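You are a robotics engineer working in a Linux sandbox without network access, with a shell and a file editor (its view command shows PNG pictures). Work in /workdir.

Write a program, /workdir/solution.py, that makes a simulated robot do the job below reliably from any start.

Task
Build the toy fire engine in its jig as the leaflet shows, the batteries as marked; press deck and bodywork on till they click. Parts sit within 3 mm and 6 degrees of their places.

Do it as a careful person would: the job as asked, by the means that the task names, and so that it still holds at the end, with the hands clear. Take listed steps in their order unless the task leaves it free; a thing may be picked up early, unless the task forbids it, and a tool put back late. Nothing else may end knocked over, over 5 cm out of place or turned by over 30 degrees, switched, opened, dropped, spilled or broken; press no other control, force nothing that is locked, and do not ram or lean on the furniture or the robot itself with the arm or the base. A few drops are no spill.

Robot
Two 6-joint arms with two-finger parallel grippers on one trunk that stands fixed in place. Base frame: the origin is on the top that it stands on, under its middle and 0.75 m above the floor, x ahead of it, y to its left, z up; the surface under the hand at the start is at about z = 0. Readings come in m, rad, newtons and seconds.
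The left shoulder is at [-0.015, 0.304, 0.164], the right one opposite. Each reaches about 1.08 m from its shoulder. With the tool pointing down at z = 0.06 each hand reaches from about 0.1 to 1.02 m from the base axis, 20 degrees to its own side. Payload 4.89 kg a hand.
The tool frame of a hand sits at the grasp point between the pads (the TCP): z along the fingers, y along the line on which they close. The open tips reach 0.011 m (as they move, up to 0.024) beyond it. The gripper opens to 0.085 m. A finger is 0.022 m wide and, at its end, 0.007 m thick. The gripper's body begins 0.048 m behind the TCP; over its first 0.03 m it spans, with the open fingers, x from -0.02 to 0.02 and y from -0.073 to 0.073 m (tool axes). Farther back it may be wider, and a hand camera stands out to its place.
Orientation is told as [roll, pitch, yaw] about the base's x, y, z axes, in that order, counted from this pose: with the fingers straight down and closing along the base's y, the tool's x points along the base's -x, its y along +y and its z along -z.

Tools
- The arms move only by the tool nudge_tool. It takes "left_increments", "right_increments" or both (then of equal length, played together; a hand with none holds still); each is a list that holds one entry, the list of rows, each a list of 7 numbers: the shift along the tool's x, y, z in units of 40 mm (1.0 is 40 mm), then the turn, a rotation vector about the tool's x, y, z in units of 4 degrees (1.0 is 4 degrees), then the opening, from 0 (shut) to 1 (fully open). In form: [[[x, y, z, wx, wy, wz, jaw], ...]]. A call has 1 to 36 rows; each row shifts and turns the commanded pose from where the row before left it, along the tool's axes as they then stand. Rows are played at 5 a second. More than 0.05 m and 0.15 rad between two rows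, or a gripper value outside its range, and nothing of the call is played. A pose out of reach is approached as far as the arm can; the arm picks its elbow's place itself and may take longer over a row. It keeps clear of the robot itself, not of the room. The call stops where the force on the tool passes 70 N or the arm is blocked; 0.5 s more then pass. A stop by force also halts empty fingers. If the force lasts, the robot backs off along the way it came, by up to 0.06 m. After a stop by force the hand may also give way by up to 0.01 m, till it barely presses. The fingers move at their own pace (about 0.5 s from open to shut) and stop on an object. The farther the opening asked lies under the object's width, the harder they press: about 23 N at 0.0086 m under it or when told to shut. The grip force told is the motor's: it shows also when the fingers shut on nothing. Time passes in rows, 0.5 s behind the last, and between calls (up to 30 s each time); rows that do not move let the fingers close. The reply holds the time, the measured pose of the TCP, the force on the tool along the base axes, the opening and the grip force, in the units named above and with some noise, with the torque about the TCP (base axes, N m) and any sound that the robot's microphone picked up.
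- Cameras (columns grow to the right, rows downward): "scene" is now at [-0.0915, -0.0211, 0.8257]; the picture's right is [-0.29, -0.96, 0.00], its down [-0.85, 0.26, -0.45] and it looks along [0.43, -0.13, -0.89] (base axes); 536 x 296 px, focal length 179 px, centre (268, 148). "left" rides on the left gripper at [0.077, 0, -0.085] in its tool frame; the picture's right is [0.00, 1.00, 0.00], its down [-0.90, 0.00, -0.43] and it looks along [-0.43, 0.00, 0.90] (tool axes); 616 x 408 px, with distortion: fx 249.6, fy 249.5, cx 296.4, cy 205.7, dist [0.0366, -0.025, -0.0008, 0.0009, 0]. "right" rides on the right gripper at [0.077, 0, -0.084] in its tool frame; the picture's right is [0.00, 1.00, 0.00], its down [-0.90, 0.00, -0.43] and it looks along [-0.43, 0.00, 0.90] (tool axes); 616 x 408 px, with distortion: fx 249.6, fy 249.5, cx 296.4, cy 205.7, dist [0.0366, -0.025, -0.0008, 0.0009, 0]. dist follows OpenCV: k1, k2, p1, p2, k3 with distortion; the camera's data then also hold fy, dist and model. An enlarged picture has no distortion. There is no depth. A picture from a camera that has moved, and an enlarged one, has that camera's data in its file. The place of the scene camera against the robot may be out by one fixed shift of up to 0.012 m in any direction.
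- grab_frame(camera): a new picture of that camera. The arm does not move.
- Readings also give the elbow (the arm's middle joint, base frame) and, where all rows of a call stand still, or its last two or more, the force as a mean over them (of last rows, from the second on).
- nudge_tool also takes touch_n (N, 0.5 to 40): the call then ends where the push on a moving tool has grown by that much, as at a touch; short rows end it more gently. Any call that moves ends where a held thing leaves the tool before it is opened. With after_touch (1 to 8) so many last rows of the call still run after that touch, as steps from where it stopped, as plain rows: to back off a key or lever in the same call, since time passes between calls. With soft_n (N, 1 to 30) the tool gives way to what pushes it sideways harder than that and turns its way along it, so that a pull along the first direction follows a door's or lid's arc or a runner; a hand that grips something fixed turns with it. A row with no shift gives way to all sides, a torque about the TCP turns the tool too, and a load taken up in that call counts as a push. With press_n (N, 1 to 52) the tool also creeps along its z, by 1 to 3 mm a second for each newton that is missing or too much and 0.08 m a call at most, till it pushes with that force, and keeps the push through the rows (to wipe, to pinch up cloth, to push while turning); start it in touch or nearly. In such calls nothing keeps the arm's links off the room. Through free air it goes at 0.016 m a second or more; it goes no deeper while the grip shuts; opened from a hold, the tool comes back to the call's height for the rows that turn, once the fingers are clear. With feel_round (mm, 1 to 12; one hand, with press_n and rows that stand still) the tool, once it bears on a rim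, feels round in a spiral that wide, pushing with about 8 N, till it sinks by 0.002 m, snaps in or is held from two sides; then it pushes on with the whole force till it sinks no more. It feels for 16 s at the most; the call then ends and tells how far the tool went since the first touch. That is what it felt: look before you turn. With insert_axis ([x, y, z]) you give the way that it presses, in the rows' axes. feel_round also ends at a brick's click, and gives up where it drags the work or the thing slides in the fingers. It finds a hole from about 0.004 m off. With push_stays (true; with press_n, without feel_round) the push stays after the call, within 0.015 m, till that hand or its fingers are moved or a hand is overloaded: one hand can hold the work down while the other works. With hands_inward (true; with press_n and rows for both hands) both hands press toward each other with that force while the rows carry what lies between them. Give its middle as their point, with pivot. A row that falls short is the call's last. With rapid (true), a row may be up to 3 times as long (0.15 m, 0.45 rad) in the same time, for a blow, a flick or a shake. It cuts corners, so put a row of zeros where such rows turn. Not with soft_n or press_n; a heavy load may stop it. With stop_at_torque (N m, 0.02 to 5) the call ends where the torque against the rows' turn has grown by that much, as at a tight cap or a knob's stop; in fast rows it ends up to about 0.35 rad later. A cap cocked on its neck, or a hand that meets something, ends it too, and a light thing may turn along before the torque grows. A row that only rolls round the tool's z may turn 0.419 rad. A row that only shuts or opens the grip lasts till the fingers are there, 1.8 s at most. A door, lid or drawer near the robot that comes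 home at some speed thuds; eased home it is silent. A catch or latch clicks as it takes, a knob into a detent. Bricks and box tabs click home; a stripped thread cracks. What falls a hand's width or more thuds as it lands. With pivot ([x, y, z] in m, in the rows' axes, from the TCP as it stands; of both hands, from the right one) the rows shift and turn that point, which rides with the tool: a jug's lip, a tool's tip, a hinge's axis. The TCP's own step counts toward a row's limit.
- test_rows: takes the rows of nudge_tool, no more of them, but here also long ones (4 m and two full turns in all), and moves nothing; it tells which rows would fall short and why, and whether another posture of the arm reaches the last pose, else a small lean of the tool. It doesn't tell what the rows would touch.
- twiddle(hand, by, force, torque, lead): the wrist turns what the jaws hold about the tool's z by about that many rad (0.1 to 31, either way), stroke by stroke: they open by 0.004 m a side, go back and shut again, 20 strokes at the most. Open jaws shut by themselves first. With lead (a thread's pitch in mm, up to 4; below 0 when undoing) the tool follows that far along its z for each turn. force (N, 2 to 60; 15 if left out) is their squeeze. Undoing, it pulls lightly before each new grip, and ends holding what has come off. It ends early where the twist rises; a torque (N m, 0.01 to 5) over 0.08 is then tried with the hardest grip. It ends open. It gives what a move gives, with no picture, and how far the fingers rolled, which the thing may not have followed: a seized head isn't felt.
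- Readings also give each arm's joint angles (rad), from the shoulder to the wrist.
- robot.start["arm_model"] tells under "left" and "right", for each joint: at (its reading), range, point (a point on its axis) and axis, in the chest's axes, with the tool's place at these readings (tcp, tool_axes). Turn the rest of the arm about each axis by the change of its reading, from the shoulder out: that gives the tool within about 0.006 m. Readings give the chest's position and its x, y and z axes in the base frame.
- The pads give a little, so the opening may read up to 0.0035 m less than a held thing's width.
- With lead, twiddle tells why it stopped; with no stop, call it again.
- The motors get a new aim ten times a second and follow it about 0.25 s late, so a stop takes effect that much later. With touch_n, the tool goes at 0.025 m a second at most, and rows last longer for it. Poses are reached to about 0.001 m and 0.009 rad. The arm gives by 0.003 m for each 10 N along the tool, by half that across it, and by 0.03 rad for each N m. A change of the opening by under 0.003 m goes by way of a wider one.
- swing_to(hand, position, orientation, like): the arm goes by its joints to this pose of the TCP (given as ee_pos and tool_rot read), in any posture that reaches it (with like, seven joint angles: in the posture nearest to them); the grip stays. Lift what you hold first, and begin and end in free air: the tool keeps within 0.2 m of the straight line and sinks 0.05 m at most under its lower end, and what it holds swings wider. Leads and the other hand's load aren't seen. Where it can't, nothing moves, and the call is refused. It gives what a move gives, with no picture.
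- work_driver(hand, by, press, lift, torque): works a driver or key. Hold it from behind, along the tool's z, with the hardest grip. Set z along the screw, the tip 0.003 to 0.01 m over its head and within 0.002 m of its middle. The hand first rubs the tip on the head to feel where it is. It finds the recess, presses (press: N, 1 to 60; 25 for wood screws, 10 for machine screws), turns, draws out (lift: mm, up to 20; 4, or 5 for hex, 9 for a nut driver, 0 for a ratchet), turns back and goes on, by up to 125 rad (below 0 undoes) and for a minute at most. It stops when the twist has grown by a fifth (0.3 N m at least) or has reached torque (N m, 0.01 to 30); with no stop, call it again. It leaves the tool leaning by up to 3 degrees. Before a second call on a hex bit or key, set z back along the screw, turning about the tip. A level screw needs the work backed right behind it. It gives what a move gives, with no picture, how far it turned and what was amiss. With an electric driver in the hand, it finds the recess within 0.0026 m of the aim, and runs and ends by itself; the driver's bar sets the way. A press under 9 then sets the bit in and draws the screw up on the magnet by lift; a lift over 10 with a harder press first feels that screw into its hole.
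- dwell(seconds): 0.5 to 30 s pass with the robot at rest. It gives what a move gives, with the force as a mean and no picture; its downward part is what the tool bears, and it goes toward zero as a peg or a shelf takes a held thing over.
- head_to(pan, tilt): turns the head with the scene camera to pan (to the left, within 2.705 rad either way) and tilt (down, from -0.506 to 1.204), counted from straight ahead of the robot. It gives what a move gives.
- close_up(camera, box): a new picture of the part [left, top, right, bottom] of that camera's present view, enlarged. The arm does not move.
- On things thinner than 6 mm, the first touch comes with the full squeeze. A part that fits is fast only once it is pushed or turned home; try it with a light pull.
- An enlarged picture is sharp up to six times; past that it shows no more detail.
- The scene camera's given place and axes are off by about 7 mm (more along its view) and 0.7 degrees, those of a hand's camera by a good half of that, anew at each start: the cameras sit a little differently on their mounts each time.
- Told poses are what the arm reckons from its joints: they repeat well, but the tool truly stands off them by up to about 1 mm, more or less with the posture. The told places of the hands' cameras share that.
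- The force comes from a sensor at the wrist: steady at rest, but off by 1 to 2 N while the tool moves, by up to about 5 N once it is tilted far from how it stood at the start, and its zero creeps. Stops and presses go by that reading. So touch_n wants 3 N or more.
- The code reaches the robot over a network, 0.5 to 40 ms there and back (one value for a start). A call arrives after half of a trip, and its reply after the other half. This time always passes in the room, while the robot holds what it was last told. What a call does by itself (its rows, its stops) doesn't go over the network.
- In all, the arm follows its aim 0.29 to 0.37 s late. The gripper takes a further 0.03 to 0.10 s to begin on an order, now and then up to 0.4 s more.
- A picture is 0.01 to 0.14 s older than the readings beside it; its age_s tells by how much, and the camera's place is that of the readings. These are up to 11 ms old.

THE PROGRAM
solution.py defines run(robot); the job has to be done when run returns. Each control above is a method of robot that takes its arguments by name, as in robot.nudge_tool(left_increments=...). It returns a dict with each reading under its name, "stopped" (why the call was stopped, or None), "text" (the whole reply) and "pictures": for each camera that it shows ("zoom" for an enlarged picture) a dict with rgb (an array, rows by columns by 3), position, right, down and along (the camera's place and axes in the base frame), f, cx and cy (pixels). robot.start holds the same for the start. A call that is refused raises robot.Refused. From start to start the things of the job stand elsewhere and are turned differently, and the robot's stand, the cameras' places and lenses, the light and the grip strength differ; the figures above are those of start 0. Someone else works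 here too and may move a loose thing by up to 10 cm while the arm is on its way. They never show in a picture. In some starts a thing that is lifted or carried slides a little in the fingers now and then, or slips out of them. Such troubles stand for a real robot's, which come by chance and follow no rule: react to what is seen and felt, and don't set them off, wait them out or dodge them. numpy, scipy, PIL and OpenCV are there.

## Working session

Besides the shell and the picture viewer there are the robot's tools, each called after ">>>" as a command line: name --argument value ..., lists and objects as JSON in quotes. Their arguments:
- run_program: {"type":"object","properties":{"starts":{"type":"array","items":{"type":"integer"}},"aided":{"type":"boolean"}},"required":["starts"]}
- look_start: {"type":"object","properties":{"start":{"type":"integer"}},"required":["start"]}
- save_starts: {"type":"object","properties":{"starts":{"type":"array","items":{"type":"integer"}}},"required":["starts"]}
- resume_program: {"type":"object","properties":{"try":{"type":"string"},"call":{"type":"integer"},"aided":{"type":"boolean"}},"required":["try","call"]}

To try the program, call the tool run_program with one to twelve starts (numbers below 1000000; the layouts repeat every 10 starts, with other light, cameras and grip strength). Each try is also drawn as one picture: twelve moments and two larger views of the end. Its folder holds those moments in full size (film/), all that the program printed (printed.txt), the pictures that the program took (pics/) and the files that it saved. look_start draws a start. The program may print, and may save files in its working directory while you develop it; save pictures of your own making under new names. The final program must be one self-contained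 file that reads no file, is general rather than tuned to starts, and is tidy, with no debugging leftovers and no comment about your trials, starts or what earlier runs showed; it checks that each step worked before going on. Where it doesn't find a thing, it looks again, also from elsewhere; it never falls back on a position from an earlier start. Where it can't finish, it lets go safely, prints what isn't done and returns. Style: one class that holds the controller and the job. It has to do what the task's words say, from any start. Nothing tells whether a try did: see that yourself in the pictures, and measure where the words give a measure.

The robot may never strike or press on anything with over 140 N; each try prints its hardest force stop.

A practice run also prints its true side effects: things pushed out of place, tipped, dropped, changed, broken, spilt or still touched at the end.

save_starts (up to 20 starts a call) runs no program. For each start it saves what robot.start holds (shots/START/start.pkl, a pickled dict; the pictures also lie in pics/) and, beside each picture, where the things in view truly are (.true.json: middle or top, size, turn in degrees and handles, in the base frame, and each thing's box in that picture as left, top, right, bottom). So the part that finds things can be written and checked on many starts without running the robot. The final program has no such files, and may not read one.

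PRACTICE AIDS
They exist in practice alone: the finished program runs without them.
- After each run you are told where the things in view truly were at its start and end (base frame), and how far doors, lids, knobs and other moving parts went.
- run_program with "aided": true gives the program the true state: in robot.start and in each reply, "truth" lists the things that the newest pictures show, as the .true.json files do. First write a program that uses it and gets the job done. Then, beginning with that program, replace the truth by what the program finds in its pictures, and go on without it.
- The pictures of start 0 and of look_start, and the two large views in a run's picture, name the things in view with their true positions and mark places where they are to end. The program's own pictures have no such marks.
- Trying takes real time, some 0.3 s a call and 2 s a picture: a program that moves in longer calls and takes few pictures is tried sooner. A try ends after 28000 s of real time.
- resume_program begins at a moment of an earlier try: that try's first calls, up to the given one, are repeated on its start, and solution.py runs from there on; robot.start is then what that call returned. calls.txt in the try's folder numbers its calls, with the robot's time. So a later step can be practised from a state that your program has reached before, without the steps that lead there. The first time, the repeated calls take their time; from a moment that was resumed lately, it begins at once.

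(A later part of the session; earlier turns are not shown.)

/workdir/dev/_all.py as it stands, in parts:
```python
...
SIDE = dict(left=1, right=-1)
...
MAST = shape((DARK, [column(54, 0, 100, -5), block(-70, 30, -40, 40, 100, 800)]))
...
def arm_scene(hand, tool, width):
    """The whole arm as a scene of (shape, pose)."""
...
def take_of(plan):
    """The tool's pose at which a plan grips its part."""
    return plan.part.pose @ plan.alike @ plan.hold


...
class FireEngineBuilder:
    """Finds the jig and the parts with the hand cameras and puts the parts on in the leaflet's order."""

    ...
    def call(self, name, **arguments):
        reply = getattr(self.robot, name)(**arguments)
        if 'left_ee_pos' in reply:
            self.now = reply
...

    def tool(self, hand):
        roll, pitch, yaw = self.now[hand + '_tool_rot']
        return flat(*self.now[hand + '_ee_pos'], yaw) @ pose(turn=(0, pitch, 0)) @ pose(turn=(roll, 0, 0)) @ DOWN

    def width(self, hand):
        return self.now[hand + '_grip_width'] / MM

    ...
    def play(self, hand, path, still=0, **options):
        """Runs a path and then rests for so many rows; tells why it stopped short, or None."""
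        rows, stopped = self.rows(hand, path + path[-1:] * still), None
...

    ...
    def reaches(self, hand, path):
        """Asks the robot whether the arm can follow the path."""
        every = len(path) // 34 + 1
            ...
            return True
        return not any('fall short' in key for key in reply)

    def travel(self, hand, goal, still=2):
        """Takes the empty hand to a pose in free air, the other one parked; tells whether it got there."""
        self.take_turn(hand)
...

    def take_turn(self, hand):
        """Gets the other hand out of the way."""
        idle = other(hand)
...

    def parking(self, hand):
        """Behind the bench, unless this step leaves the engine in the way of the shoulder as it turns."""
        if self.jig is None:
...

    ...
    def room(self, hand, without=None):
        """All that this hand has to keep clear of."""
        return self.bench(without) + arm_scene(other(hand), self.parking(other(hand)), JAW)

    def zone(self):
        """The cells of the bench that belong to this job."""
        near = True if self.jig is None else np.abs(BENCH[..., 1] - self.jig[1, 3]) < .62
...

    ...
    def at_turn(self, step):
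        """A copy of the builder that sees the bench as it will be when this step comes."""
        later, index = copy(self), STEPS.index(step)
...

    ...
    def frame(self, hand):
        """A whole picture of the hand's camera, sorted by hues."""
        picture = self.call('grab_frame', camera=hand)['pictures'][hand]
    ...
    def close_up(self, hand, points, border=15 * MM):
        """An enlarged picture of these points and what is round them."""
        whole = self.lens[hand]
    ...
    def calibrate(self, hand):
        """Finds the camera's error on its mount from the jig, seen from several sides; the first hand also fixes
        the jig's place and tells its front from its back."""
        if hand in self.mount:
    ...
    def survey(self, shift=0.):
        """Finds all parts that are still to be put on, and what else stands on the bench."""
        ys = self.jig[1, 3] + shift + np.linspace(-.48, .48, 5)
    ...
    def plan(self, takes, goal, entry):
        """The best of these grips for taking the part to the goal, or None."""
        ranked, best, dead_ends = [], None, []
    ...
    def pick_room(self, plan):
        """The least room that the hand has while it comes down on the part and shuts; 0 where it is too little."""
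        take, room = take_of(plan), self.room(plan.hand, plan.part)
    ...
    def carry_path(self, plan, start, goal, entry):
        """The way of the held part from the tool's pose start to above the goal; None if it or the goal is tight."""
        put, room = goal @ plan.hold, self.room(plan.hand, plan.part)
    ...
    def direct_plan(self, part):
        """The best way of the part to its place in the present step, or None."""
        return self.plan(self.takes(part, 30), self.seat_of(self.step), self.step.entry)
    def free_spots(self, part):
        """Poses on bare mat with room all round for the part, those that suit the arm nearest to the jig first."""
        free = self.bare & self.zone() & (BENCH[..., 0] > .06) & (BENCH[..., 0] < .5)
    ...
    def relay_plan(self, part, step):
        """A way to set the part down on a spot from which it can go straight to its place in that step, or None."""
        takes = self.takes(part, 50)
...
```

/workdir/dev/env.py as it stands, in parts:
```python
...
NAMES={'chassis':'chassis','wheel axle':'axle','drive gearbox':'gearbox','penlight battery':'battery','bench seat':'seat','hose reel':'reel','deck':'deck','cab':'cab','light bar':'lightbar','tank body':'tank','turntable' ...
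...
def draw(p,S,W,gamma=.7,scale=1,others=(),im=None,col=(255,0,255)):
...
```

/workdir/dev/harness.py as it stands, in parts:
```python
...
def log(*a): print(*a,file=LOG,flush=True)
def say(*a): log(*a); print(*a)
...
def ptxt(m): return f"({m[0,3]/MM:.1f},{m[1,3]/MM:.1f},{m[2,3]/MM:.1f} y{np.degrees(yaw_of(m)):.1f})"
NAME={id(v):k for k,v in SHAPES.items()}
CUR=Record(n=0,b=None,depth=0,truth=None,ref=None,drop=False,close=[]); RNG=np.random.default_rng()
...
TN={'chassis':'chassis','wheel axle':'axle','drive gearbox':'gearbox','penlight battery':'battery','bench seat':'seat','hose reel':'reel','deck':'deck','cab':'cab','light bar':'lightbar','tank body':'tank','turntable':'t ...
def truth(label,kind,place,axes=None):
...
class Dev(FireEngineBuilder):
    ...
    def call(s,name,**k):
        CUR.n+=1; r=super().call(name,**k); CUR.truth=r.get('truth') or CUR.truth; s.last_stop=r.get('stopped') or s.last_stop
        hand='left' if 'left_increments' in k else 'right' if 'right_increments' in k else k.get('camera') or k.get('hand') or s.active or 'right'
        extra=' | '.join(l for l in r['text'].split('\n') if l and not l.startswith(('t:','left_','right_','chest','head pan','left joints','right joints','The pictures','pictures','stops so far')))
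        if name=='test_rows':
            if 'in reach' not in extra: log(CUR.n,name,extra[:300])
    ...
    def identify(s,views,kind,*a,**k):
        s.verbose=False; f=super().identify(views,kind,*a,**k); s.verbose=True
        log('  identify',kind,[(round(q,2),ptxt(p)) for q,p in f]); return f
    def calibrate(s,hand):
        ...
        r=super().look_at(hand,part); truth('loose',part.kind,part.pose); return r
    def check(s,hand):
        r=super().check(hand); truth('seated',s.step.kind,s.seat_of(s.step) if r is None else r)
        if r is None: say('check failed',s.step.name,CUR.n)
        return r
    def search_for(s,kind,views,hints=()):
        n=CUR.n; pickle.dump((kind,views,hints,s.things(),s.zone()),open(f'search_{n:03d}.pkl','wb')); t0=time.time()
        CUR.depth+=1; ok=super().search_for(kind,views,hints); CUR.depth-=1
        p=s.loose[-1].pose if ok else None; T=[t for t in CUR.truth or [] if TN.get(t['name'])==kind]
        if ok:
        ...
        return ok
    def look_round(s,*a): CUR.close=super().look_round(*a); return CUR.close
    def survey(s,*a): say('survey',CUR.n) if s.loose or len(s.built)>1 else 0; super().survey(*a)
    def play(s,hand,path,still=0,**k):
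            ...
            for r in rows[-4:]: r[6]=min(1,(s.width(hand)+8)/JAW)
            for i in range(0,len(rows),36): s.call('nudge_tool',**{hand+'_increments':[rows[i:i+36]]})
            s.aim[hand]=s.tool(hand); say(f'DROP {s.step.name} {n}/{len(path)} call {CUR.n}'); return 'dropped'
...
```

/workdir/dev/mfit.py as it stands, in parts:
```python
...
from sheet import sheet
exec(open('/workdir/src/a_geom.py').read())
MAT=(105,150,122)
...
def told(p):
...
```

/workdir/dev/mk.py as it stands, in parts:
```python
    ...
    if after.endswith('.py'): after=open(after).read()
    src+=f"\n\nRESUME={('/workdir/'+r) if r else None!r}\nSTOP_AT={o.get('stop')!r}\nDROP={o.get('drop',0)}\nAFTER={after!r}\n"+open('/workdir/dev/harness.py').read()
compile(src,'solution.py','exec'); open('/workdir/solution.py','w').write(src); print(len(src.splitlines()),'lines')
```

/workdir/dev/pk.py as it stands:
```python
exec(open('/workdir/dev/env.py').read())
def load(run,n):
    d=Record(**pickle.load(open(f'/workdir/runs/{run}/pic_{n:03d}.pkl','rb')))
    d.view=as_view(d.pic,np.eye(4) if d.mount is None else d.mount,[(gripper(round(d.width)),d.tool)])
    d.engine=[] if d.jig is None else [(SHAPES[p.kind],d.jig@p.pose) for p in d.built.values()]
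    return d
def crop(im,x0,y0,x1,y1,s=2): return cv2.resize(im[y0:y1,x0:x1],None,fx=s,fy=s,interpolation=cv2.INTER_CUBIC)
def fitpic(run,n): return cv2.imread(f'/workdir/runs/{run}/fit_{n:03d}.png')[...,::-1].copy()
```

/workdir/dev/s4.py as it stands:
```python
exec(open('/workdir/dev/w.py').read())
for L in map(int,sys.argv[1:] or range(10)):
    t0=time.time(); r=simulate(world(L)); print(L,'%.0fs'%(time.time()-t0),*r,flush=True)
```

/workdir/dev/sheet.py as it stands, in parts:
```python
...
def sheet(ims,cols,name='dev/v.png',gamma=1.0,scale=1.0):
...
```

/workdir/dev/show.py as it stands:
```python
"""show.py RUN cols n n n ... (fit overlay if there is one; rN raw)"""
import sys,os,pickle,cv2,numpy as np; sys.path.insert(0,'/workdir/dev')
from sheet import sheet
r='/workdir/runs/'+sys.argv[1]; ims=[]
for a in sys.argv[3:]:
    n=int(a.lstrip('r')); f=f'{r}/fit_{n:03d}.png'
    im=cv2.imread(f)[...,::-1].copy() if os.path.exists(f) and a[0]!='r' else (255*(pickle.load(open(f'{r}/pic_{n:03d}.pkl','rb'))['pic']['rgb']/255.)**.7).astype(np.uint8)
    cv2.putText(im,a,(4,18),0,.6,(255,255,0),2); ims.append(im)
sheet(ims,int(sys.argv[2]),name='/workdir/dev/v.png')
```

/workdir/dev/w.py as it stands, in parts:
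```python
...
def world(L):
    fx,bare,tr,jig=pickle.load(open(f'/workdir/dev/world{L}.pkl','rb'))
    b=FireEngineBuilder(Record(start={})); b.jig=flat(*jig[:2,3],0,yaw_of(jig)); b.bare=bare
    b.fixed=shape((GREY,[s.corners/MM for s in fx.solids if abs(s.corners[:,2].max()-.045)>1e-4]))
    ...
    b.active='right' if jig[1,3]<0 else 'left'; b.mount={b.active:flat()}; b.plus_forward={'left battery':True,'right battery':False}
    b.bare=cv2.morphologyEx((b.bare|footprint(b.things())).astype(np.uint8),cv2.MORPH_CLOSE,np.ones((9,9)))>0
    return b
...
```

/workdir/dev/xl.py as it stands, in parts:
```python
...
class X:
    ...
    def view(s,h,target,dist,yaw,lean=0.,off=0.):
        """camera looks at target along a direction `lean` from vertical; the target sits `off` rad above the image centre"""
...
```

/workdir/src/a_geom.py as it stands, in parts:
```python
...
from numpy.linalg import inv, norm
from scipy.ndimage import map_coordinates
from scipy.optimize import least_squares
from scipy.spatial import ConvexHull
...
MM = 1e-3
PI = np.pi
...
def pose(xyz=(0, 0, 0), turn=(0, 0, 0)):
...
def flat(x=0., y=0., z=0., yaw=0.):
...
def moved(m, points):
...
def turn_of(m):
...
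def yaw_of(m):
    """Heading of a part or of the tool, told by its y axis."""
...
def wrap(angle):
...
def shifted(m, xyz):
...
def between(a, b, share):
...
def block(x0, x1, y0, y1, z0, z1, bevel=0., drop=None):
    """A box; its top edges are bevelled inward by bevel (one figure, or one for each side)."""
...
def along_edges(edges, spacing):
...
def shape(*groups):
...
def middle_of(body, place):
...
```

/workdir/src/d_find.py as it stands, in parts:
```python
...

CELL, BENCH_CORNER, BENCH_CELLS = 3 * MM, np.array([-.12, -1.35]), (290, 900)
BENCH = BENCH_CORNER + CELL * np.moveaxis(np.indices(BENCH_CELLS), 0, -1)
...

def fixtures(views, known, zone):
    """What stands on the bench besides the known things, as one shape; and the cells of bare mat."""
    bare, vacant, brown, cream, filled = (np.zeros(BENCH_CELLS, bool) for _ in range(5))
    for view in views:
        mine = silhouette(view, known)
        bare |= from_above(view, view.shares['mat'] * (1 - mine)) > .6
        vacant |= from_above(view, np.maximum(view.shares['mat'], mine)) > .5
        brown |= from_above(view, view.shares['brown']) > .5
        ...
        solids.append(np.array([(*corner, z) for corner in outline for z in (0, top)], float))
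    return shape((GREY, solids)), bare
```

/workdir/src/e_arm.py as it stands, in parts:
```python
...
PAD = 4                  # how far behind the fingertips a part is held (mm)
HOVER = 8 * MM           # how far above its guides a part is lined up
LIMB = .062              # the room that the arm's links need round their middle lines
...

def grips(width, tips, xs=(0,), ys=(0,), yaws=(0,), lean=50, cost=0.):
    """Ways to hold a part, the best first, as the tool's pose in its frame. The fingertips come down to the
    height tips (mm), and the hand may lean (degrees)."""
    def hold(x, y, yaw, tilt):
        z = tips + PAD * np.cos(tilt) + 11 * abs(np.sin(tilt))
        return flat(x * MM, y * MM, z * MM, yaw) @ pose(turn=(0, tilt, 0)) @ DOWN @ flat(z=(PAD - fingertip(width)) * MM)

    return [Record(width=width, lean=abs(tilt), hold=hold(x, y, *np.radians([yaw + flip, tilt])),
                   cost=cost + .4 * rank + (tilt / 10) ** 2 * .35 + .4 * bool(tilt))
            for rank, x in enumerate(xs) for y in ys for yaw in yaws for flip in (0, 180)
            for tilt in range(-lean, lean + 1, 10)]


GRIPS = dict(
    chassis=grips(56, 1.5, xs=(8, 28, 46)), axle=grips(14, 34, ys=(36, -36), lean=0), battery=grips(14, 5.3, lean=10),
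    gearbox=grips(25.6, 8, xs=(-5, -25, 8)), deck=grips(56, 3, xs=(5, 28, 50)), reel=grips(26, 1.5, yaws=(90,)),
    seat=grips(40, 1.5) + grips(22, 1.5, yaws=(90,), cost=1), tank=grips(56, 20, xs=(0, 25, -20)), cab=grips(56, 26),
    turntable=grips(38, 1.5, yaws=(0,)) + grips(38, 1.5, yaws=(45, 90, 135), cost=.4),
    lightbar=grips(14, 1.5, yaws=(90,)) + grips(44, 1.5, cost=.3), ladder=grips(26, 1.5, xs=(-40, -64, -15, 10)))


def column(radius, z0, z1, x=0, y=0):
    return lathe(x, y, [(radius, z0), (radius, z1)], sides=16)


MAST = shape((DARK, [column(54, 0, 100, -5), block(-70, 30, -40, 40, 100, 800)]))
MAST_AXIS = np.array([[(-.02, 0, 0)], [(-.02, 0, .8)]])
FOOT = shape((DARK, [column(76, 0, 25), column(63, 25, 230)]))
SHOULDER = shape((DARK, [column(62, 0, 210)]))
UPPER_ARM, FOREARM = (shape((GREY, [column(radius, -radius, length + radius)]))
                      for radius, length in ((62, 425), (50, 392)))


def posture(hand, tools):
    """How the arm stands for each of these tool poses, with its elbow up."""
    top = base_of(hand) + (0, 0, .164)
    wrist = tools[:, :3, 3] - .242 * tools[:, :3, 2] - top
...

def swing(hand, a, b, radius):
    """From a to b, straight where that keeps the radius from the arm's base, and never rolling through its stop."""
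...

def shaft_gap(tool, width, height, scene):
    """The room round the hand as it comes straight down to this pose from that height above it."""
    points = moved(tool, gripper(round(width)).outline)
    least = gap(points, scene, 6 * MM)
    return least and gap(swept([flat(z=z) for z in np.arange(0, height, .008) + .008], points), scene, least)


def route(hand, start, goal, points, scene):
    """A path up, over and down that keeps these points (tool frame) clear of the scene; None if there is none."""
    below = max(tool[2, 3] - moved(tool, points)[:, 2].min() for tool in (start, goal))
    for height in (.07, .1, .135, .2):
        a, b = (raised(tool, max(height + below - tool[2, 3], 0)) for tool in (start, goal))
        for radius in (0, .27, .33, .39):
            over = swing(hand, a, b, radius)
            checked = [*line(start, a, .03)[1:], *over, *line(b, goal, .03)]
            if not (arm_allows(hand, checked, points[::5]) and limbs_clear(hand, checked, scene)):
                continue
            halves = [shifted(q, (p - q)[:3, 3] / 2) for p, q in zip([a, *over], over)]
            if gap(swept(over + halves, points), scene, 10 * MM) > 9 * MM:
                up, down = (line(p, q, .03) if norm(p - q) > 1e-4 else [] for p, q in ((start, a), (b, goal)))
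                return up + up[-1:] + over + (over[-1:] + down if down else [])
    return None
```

```bash
cd /workdir && cp -r src src_bak1 && cat > /tmp/ed1.py <<'EOF'
def sub(f,a,b):
    s=open(f).read(); assert s.count(a)==1,(f,a,s.count(a)); open(f,'w').write(s.replace(a,b))
sub('src/a_geom.py','from scipy.ndimage import map_coordinates\n','')
sub('src/d_find.py',"""CELL, BENCH_CORNER, BENCH_CELLS = 3 * MM""","""TWINS = [(DARK, BLACK, CLOTH), (GREY, WHITE, STEEL, HOSE, CREAM)]     # colours that the hues do not tell apart
REST = 5 * MM                                                       # how high the batteries lie on their rests

CELL, BENCH_CORNER, BENCH_CELLS = 3 * MM""")
sub('src/d_find.py','''def fixtures(views, known, zone):''','''def relief(scene):
    """For each cell of the bench, how high a scene of (shape, pose) stands there."""
    heights = np.zeros(BENCH_CELLS, np.float32)
    solids = [moved(place, solid.corners) for body, place in scene for solid in body.solids]
    for points in sorted(solids, key=lambda points: points[:, 2].max()):
        cells = (points[:, :2] - BENCH_CORNER)[:, ::-1] / CELL
        cv2.fillConvexPoly(heights, cv2.convexHull(np.round(cells).astype(np.int32)), points[:, 2].max())
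    return cv2.erode(heights, np.ones((3, 3)))


def sampled(picture, at):
    return cv2.remap(picture, at.astype(np.float32), None, cv2.INTER_LINEAR)


def locate(views, kind, known, zone, swarm=500):
    """(score, pose) for each way up: where a part that has fallen onto the bench or onto the known things would
    best account for the hues that these do not."""
    body, (hues, colour, _) = SHAPES[kind], LOOKS[kind]
    twins = next((group for group in TWINS if colour in group), (colour,))
    votes = [(sum(view.shares[hue] for hue in hues.split()) * (2 - silhouette(view, known, twins))
              - sum(view.shares.values())).astype(np.float32) for view in views]
    seen = [sum(view.shares.values()).astype(np.float32) for view in views]
    rng, heights, middle = np.random.default_rng(0), relief(known), middle_of(body, flat())
    coloured = along_edges(np.concatenate([s.edges for s in body.solids if s.colour == colour]), 2 * MM)
    points = np.concatenate([rng.choice(coloured, 120), rng.choice(body.outline, 60)]) - middle

    def rest(points, xy):
        """The points let down onto the relief, and how high their origin then lies."""
        points = points + np.pad(xy, ((0, 0), (0, 1)))[:, None]
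        z = (sampled(heights, (points[..., :2] - BENCH_CORNER)[..., ::-1] / CELL) - points[..., 2]).max(1)
        return points + z[:, None, None] * (0, 0, 1), z

    def agreement(points):
        at = [project(view, points) for view in views]
        return sum(map(sampled, votes, at)) / np.maximum(sum(map(sampled, seen, at)), 2)

    above = np.dstack([BENCH, heights + (body.high - body.low).min() / 2])
    odds = np.clip(cv2.blur(agreement(above), (3, 3)), 0, 1)[zone] ** 6 + 1e-12
    size, found = norm(body.high - body.low), []
    for way in WAYS_UP:
        xy = rng.choice(BENCH[zone], swarm, p=odds / odds.sum())
        turns = Rotation.from_euler('z', rng.uniform(0, 2 * PI, (swarm, 1))) * Rotation.from_matrix(way[:3, :3])
        for noise in np.geomspace(1, .08, 14):
            placed, z = rest(points @ turns.as_matrix().transpose(0, 2, 1), xy)
            score = agreement(placed[:, :120]).mean(1) - z
            best = np.argsort(-score)[:swarm // 10]
            result = score[best[0]], pose((*xy[best[0]], z[best[0]]), turns[best[0]].as_rotvec()) @ pose(-middle)
            steps = rng.normal(size=(swarm, 5)) * noise * rng.random((swarm, 1)) * (np.arange(swarm) >= len(best))[:, None]
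            xy = xy[np.tile(best, 10)] + steps[:, :2] * size / 6
            turns = Rotation.from_rotvec(steps[:, 2:] * (.25, .25, .4)) * turns[np.tile(best, 10)]
        found.append(result)
    return found


def settle(views, kind, place, others, pixels):
    """The pose near place at which a part fits the pictures best, free to lie at any tilt; and how well."""
    body = SHAPES[kind]
    turn = min(.015 / norm(body.high - body.low), .3)
    return fit(views, body, place, (6 * MM, 6 * MM, 6 * MM, .15, turn, turn), others, pose(middle_of(body, flat())),
               pixels)


def fixtures(views, known, zone):''')
sub('src/d_find.py','''    bare, vacant, brown, cream, filled = (np.zeros(BENCH_CELLS, bool) for _ in range(5))''','''    vacant, brown, cream, filled = np.zeros((4, *BENCH_CELLS), bool)''')
sub('src/d_find.py','''        bare |= from_above(view, view.shares['mat'] * (1 - mine)) > .6
''','')
sub('src/d_find.py','''    return shape((GREY, solids)), bare''','''    return shape((GREY, solids)), cv2.morphologyEx(vacant.astype(np.uint8), cv2.MORPH_CLOSE, np.ones((4, 4))) > 0''')
sub('src/d_find.py','and the cells of bare mat.','and the cells that are free of it.')
EOF
python /tmp/ed1.py && cat > dev/f1.py <<'EOF'
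exec(open('/workdir/dev/pk.py').read())
def frame(run,n):
    d=load(run,n); now=d.now
    b=FireEngineBuilder(Record(start=now))
    robot=[l for a in SIDE for l in arm_scene(a,b.tool(a),b.width(a))]+[(MAST,flat())]
    v=as_view(d.pic,d.mount,robot); v.shares=hue_shares(v); d.view=v; return d
run=sys.argv[1]; ns=list(map(int,sys.argv[3:])); kind=sys.argv[2]
D=[frame(run,n) for n in ns]; views=[d.view for d in D]
d0=load(run,35)
known=d0.engine+[(SHAPES[p.kind],p.pose) for p in d0.loose if p.kind!=kind]
zone=(BENCH[...,0]<.64)&(np.abs(BENCH[...,1]-d0.jig[1,3])<.62)
T=[t for d in D for t in d.truth if NAMES.get(t['name'])==kind][0]; print(T)
t0=time.time(); F=locate(views,kind,known,zone); print('%.1fs'%(time.time()-t0))
ims=[]
for sc,p in F:
    t0=time.time(); p2,q=settle(views,kind,p,known,(3,2,1))
    print(round(sc,2),np.round(middle_of(SHAPES[kind],p)/MM),np.round(p[2,:3],2),round(np.degrees(yaw_of(p))),'->',round(q,2),np.round(middle_of(SHAPES[kind],p2)/MM),np.round(p2[2,:3],2),round(np.degrees(yaw_of(p2))),'%.1fs'%(time.time()-t0))
    if len(ims)<2: ims.append(draw(views[0],SHAPES[kind],p2,scale=1.5,others=known))
sheet(ims,2,name='/workdir/dev/v.png')
EOF
export OMP_NUM_THREADS=1 OPENBLAS_NUM_THREADS=1; python dev/f1.py 011_start4 chassis 44 50 53 56; grep -n "grab_frame\|left the" runs/011_start1/log.txt | head -14
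```

```text
{'name': 'chassis', 'centre': [0.251, -0.18, 0.04], 'size': [0.26, 0.056, 0.03], 'yaw': -27.0, 'tilt': 7, 'foot_top_z': [0.021, 0.059]}
1.1s
0.8 [ 354. -624.   38.] [0.01 0.03 1.  ] -84 -> 0.09 [ 360. -625.   35.] [0.03 0.   1.  ] -85 0.3s
0.74 [ 657. -275.   13.] [ 0.03  0.18 -0.98] 72 -> 0.09 [ 656. -275.   13.] [ 0.04  0.16 -0.99] 74 0.2s
0.78 [ 356. -581.   68.] [ 0.19  0.98 -0.02] -169 -> 0.04 [ 356. -579.   68.] [ 0.15  0.99 -0.01] -172 0.2s
0.78 [ 353. -618.   53.] [ 0.01 -0.99 -0.13] 103 -> 0.03 [ 358. -617.   51.] [ 0.02 -0.98 -0.19] 102 0.2s
0.67 [ 619. -130.  104.] [-0.79 -0.07 -0.61] -154 -> 0.07 [ 617. -131.  101.] [-0.8  -0.07 -0.6 ] -155 0.2s
0.68 [ 367. -551.  149.] [ 0.99 -0.04 -0.1 ] 176 -> 0.04 [ 372. -553.  149.] [ 1.   -0.04 -0.09] -179 0.2s
3:4 grab_frame right
24:20 grab_frame right
26:23 grab_frame right
28:26 grab_frame right
30:29 grab_frame right
32:32 grab_frame right
84:67 t117.3 nudge l 17  (270.0,-235.2,92.1 y-90.2) F [0.0, 0.5, -0.3] w46.9 g0 stopped in row 13 (left hand): the held thing left the tool; the commanded pose is now the measured one
86:70 grab_frame left
90:73 grab_frame left
92:76 grab_frame left
95:80 grab_frame right
97:83 grab_frame right
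99:86 grab_frame right
113:89 grab_frame right
```

```bash
cd /workdir && python dev/show.py 011_start4 2 r44 r50 r53 r56
```

```text
(no output)
```

View /workdir/dev/v.png

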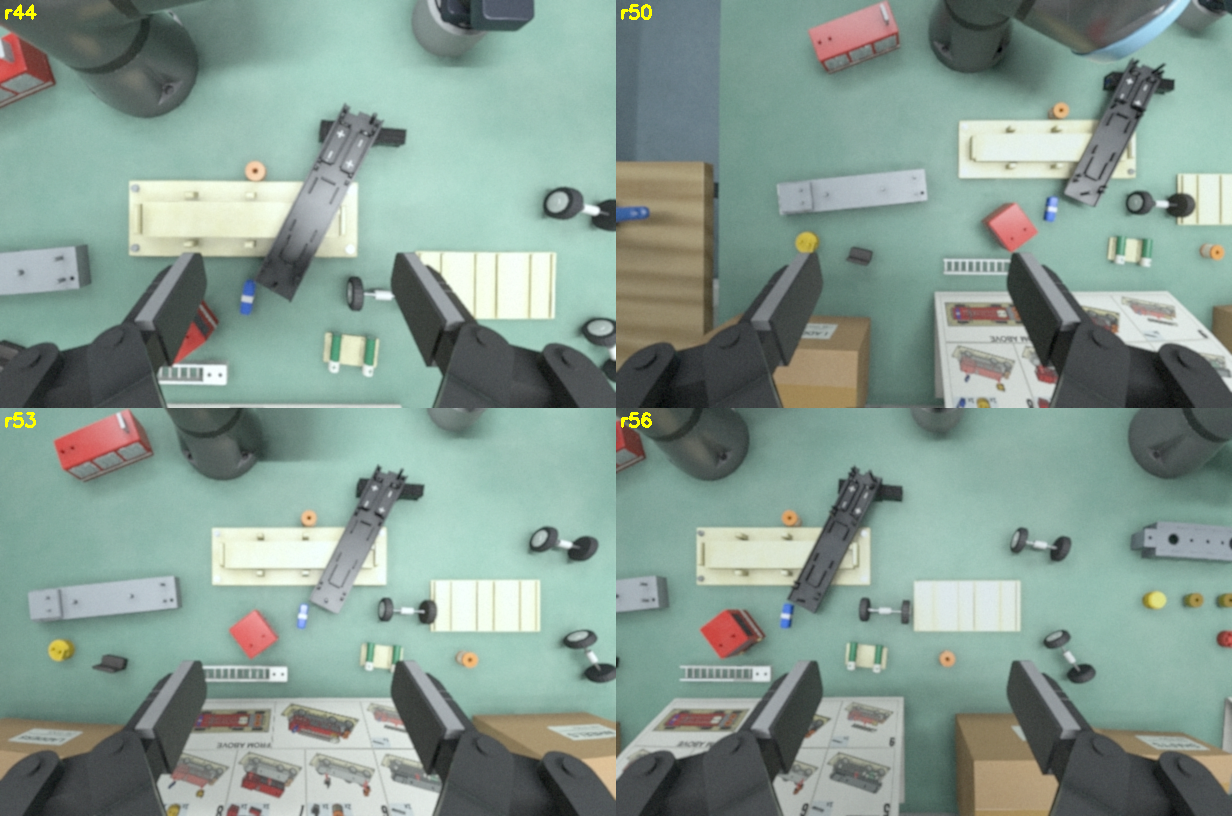

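```bash
cd /workdir && cat > /tmp/ed2.py <<'EOF'
def sub(f,a,b):
    s=open(f).read(); assert s.count(a)==1,(f,a,s.count(a)); open(f,'w').write(s.replace(a,b))
sub('src/d_find.py',"""TWINS = [(DARK, BLACK, CLOTH), (GREY, WHITE, STEEL, HOSE, CREAM)]     # colours that the hues do not tell apart
REST = 5 * MM                                                       # how high the batteries lie on their rests
""","""TWINS = dict(dark=(DARK, BLACK, CLOTH), pale=(GREY, WHITE, STEEL, HOSE, CREAM, DARK))   # colours of one hue
REST = 5 * MM       # how high the batteries lie on their rests
""")
sub('src/d_find.py',"""    twins = next((group for group in TWINS if colour in group), (colour,))
    votes = [(sum(view.shares[hue] for hue in hues.split()) * (2 - silhouette(view, known, twins))
              - sum(view.shares.values())).astype(np.float32) for view in views]
    seen = [sum(view.shares.values()).astype(np.float32) for view in views]
""","""    seen = [sum(view.shares.values()).astype(np.float32) for view in views]
    votes = [sum(view.shares[hue] * (2 - silhouette(view, known, TWINS.get(hue, (colour,))))
                 for hue in hues.split()).astype(np.float32) - whole for view, whole in zip(views, seen)]
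""")
EOF
python /tmp/ed2.py; sed -i 's/^zone=.*/zone=(BENCH[...,0]<.52)\&(np.abs(BENCH[...,1]-d0.jig[1,3])<.62)/' dev/f1.py; sed -i 's/^d0=load(run,35)/d0=load(run,int(sys.argv[-1])); ns=ns[:-1]/; s/^D=\[frame(run,n) for n in ns\]/D=[frame(run,n) for n in ns[:-1]]/' dev/f1.py
export OMP_NUM_THREADS=1 OPENBLAS_NUM_THREADS=1; python dev/f1.py 011_start4 chassis 44 50 53 56 35; cp dev/v.png /tmp/a.png; sed -n 70,86p runs/011_start1/log.txt | cut -c1-200
```

```text
{'name': 'chassis', 'centre': [0.251, -0.18, 0.04], 'size': [0.26, 0.056, 0.03], 'yaw': -27.0, 'tilt': 7, 'foot_top_z': [0.021, 0.059]}
1.1s
0.49 [ 253. -179.   37.] [-0.   -0.02  1.  ] 152 -> 0.23 [ 251. -180.   37.] [-0.   -0.12  0.99] 153 0.3s
0.45 [ 254. -183.   29.] [-0.05 -0.23 -0.97] -28 -> 0.32 [ 254. -183.   24.] [-0.   -0.27 -0.96] -27 0.3s
0.47 [ 258. -175.   45.] [ 0.    0.95 -0.33] -33 -> 0.15 [ 257. -178.   44.] [ 0.03  0.95 -0.32] -39 0.3s
0.52 [ 256. -185.   45.] [ 0.01 -0.94 -0.35] -26 -> 0.25 [ 259. -181.   44.] [ 0.   -0.87 -0.5 ] -26 0.3s
0.0 [353.   7. 132.] [-0.99  0.15  0.06] 151 -> 0.02 [355.   5. 131.] [-0.99  0.15  0.06] 152 0.2s
0.25 [ 306. -201.  124.] [0.92 0.38 0.06] -113 -> 0.09 [ 308. -202.  124.] [0.92 0.37 0.09] -116 0.3s
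56 t99.4 nudge l 7 {'touch_n': 4} (122.3,-52.3,25.8 y-150.0) F [0.7, -1.0, 0.1] w43.9 g22 stopped in row 7 (left hand): TOUCH
57 t101.0 nudge l 1  (122.3,-52.3,25.8 y-150.0) F [0.5, -0.3, -1.2] w48.8 g0 
58 t102.5 nudge l 4  (123.0,-52.2,94.7 y-150.0) F [0.1, -0.4, -1.0] w48.8 g0 
== chassis (call 58, t 102, wall 111)
  PICK chassis left cost 0.2 lean 0 room 6.0 at (242.5,29.7,-0.0 y-91.8) goal (274.5,-280.0,22.0 y-89.7)
60 t109.1 nudge l 11  (242.8,21.2,89.5 y-92.0) F [-0.5, 0.1, 0.0] w72.9 g0 
61 close_up left
   rec 61 chassis (242.5,29.7,-0.0 y-91.8) -> (243.8,29.8,-0.0 y-92.9) q 0.51
   rec 61 battery (436.1,-83.9,5.0 y1.5) -> (438.6,-89.1,5.0 y0.7) q 0.60
   rec 61 seat (165.1,-115.2,0.0 y-45.6) -> (162.8,-114.5,-0.0 y-45.2) q 0.55
   TRUE loose chassis [-0.1, -0.8, 0.2] yaw 0.9 tilt 0
63 t110.9 nudge l 2  (243.7,21.4,54.6 y-93.0) F [0.3, 0.1, 0.3] w72.9 g0 
64 t113.1 nudge l 3 {'touch_n': 4} (243.5,21.4,21.1 y-93.0) F [0.6, 0.1, 0.4] w72.9 g0 
65 t114.2 nudge l 1  (243.5,21.3,21.9 y-93.0) F [-0.3, 0.0, 2.6] w56.4 g22 
67 t117.3 nudge l 17  (270.0,-235.2,92.1 y-90.2) F [0.0, 0.5, -0.3] w46.9 g0 stopped in row 13 (left hand): the held thing left the tool; the commanded pose is now the measured one
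69 t121.4 nudge l 17  (302.9,-232.9,250.1 y0.1) F [1.5, -2.1, -2.4] w85.1 g0 
70 grab_frame left
```

```bash
cd /workdir && cat > /tmp/ed3.py <<'EOF'
def sub(f,a,b):
    s=open(f).read(); assert s.count(a)==1,(f,a,s.count(a)); open(f,'w').write(s.replace(a,b))
f='src/e_arm.py'
sub(f,"HOVER = 8 * MM           #","HOVER = 12 * MM          #")
s=open(f).read()
a=s.index('def grips('); b=s.index('def column(')
s=s[:a]+'''def grips(width, tips, xs=(0,), ys=(0,), yaws=(0,), lean=50, cost=0.):
    """Ways to hold a part, the best first, as the tool's pose in its frame. The fingertips come down to the
    height tips (mm), and the hand may lean (degrees)."""
    def hold(x, y, yaw, tilt):
        pads = flat(x * MM, y * MM, (tips + PAD * np.cos(tilt) + 11 * abs(np.sin(tilt))) * MM, yaw)
        return pads @ pose(turn=(0, tilt, 0)) @ DOWN @ flat(z=(PAD - fingertip(width)) * MM)

    return [Record(width=width, lean=abs(tilt), hold=hold(x, y, *np.radians([yaw + flip, tilt])),
                   cost=cost + .4 * rank + (tilt / 10) ** 2 * .35 + .4 * bool(tilt))
            for rank, x in enumerate(xs) for y in ys for yaw in yaws for flip in (0, 180)
            for tilt in range(-lean, lean + 1, 10)]


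# The grips that leave the fingers room where the part is put on.
GRIPS = dict(
    chassis=grips(56, 1.5, xs=(8, 28, -32, 46, -55)), axle=grips(14, 34, ys=(36, -36), lean=0),
    battery=grips(14, 5.3, lean=10), gearbox=grips(25.6, 8, xs=(-5, -25, 8)), deck=grips(56, 3, xs=(5, 28, 50)),
    reel=grips(26, 1.5, yaws=(90,)), seat=grips(40, 1.5) + grips(22, 1.5, yaws=(90,), cost=1),
    tank=grips(56, 20, xs=(0, 25, -20)), cab=grips(56, 26),
    turntable=grips(38, 1.5) + grips(38, 1.5, yaws=(45, 90, 135), cost=.4),
    lightbar=grips(14, 1.5, yaws=(90,)) + grips(44, 1.5, cost=.3), ladder=grips(26, 1.5, xs=(-40, -64, -15, 10)))

# Further ones, to fetch a part out of a tight spot.
SPARE_GRIPS = dict(
    chassis=grips(56, 1.5, xs=(75, -80, 115, -115), cost=3),
    axle=grips(43.4, 15, ys=(36, -36), yaws=(90,), lean=0, cost=1) + grips(11.2, 17, yaws=(90,), lean=0, cost=2),
    battery=grips(14, 5.3, xs=(16, -16), lean=30, cost=1) + grips(50, 3, yaws=(90,), lean=30, cost=2),
    gearbox=grips(25.6, 13, xs=(-5, -45), cost=1) + grips(19.6, 10, xs=(45,), cost=2),
    deck=grips(56, 11, xs=(5, -35, 50, -75, 85, -115, 115), cost=2), reel=grips(26, 10, cost=1),
    seat=grips(40, 7, cost=1) + grips(7, 20, xs=(-7.5,), yaws=(90,), cost=2),
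    tank=grips(56, 34, xs=(0, 30, -30, 58, -58), cost=1), cab=grips(62, 30, yaws=(90,), cost=1) + grips(56, 42, cost=1),
    turntable=grips(38, 7, yaws=(0, 45, 90, 135), cost=1), lightbar=grips(14, 7, ys=(0, 14, -14), yaws=(90,), cost=1),
    ladder=grips(26, 5, xs=(-10, 30, -70, 70), cost=2))


'''+s[b:]
a=s.index('def shaft_gap(')
s=s[:a]+'''def shaft_gap(tool, width, height, scene):
    """The room round the hand as it comes down to this pose from that height above it."""
    points = gripper(round(width)).outline
    least = gap(moved(tool, points), scene, 6 * MM)
    return least and gap(swept([backed(tool, z) for z in np.arange(0, height, .008) + .008], points), scene, least)


def route(hand, start, goal, scene, width, load=None):
    """A path up, over and down that keeps the hand, so far open (mm), and the points of its load (tool frame)
    clear of the scene; None if there is none."""
    points = gripper(round(width)).outline
    points = points if load is None else np.concatenate([points, load])
    below = max(tool[2, 3] - moved(tool, points)[:, 2].min() for tool in (start, goal))
    for height in (.07, .1, .135, .2):
        a, b = (raised(tool, max(height + below - tool[2, 3], 0)) for tool in (start, goal))
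        for radius in (0, .27, .33, .39):
            over = swing(hand, a, b, radius)
            checked = [*line(start, a, .03)[1:], *over, *line(b, goal, .03)]
            if not (arm_allows(hand, checked, width, load) and limbs_clear(hand, checked, scene)):
                continue
            halves = [shifted(q, (p - q)[:3, 3] / 2) for p, q in zip([a, *over], over)]
            if gap(swept(over + halves, points), scene, 10 * MM) > 9 * MM:
                up, down = (line(p, q, .03) if norm(p - q) > 1e-4 else [] for p, q in ((start, a), (b, goal)))
                return up + up[-1:] + over + (over[-1:] + down if down else [])
    return None
'''
open(f,'w').write(s)
sub(f,'''def swing(hand, a, b, radius):''','''def backed(tool, height):
    """The tool drawn up by this height, in the plane of its pads."""
    way = (0, 0, 1) - tool[2, 1] * tool[:3, 1]
    return shifted(tool, way * height / way[2])


def swing(hand, a, b, radius):''')
EOF
python /tmp/ed3.py
cat > src/f_job.py <<'EOF'


def loose_part(kind, place, sure=False):
    """A part that is not yet put on. sure: its front is told from its back; barred lists the (hand, tool pose)
    with which it could not be taken."""
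    return Record(kind=kind, pose=place, sure=sure, barred=[])


def take_of(plan):
    """The tool's pose at which a plan grips its part."""
    return plan.part.pose @ plan.alike @ plan.hold


def load_of(plan):
    """The outline of a plan's part in the frame of the tool that holds it."""
    return moved(inv(plan.hold), SHAPES[plan.part.kind].outline)


# ---------------------------------------------------------------- the controller and the job

class FireEngineBuilder:
    """Finds the jig and the parts with the hand cameras and puts the parts on in the leaflet's order."""

    def __init__(self, robot):
        self.robot, self.now = robot, robot.start
        self.lens = robot.start.get('pictures')
        self.aim = {hand: self.tool(hand) for hand in SIDE}     # the pose asked for
        self.jaw = {hand: JAW for hand in SIDE}                 # the opening asked for (mm)
        self.clicks = 0                                         # how many the microphone has heard
        self.mount = {}                                         # each calibrated camera's error on its mount
        self.active = None                                      # the hand that is not parked
        self.jig = None
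        self.built = {'jig': Record(kind='jig', pose=flat())}   # poses in the jig's frame
        self.loose = []                                         # parts on the bench, poses in the base frame
        self.fixed = shape((GREY, [block(530, 800, -1500, 1500, 0, 270)]))      # all else on the bench
        self.vacant = np.zeros(BENCH_CELLS, bool)               # the cells seen to be free of that
        self.plus_forward = {}                                  # how the battery bays are marked
        self.step = STEPS[0]

    # ------------------------------------------------------------ moving

    def call(self, name, **arguments):
        reply = getattr(self.robot, name)(**arguments)
        if 'left_ee_pos' in reply:
            self.now = reply
        self.clicks += any('snap' in told or 'click' in told for told in reply['text'].splitlines()
                           if told.startswith('heard'))
        return reply

    def tool(self, hand):
        roll, pitch, yaw = self.now[hand + '_tool_rot']
        return flat(*self.now[hand + '_ee_pos'], yaw) @ pose(turn=(0, pitch, 0)) @ pose(turn=(roll, 0, 0)) @ DOWN

    def width(self, hand):
        return self.now[hand + '_grip_width'] / MM

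    def rows(self, hand, path):
        steps = [inv(a) @ b for a, b in zip([self.aim[hand], *path], path)]
        return [[*map(float, (*s[:3, 3] / .04, *turn_of(s) / np.radians(4))), self.jaw[hand] / JAW] for s in steps]

    def play(self, hand, path, still=0, **options):
        """Runs a path and then rests for so many rows; tells why it stopped short, or None."""
        rows, stopped = self.rows(hand, path + path[-1:] * still), None
        for first in range(0, len(rows), 36):
            stopped = stopped or self.call('nudge_tool', **{hand + '_increments': [rows[first:first + 36]]},
                                           **options)['stopped']
        astray = norm((self.tool(hand) - path[-1])[:3, 3]) > (2 if still else 8) * MM
        self.aim[hand] = between(path[-1], self.tool(hand), 1 if stopped or astray else .35 * bool(still))
        return stopped

    def move(self, hand, goal, step=.03, **options):
        return self.play(hand, line(self.aim[hand], goal, step), **options)

    def set_jaw(self, hand, width):
        self.jaw[hand] = float(np.clip(width, 0, JAW))
        self.play(hand, [self.aim[hand]])

    def reaches(self, hand, path):
        """Asks the robot whether the arm can follow the path."""
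        every = len(path) // 34 + 1
        try:
            reply = self.call('test_rows', **{hand + '_increments': [self.rows(hand, path[::-every][::-1])]})
        except self.robot.Refused:
            return True
        return not any('fall short' in key for key in reply)

    def travel(self, hand, goal, opening=JAW, still=2):
        """Takes the empty hand to a pose in free air, the other one parked; tells whether it got there."""
        self.take_turn(hand)
        path = route(hand, self.aim[hand], goal, self.room(hand), max(opening, self.width(hand)))
        if path is None or not self.reaches(hand, path):
            return False
        self.jaw[hand] = min(opening, JAW)
        return not self.play(hand, path, still)

    def take_turn(self, hand):
        """Gets the other hand out of the way."""
        idle = other(hand)
        start, goal = self.aim[idle], self.parking(idle)
        if norm(start[:3, 3] - goal[:3, 3]) > .02:
            room = self.bench() + arm_scene(hand, self.tool(hand), JAW)
            high = raised(start, max(goal[2, 3] - start[2, 3], 0))
            self.play(idle, route(idle, start, goal, room, JAW) or line(start, high) + swing(idle, high, goal, .33))
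        self.active = hand

    def parking(self, hand):
        """Behind the bench, unless this step leaves the engine in the way of the shoulder as it turns."""
        if self.jig is None:
            return aside(hand, 1.2)
        engine = self.assembly() + [(SHAPES[self.step.kind], self.seat_of(self.step))]
        free = limbs_clear(hand, [aside(hand, bearing) for bearing in np.arange(.3, 2.4, .1)], engine)
        return aside(hand, 2.4 if free else .35)

    def hands_for(self, point):
        """The hands, the one that suits this spot first."""
        return sorted(SIDE, key=lambda hand: abs(base_of(hand)[1] - point[1]) - .5 * (hand == self.active))

    # ------------------------------------------------------------ what stands where

    def assembly(self, jig=None):
        jig = self.jig if jig is None else jig
        return [] if jig is None else [(SHAPES[part.kind], jig @ part.pose) for part in self.built.values()]

    def things(self, without=None):
        return self.assembly() + [(SHAPES[part.kind], part.pose) for part in self.loose if part is not without]

    def bench(self, without=None):
        return self.things(without) + [(self.fixed, flat()), (MAST, flat()),
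                                       *[(FOOT, pose(base_of(hand))) for hand in SIDE]]

    def room(self, hand, without=None):
        """All that this hand has to keep clear of."""
        return self.bench(without) + arm_scene(other(hand), self.parking(other(hand)), JAW)

    def zone(self):
        """The cells of the bench that belong to this job."""
        near = True if self.jig is None else np.abs(BENCH[..., 1] - self.jig[1, 3]) < .62
        return (BENCH[..., 0] < .64) & near

    def missing(self, kind):
        """How many parts of a kind are neither put on nor known to lie somewhere."""
        return (sum(step.kind == kind and step.name not in self.built for step in STEPS)
                - sum(part.kind == kind for part in self.loose))

    def forget(self, part):
        self.loose = [rest for rest in self.loose if rest is not part]

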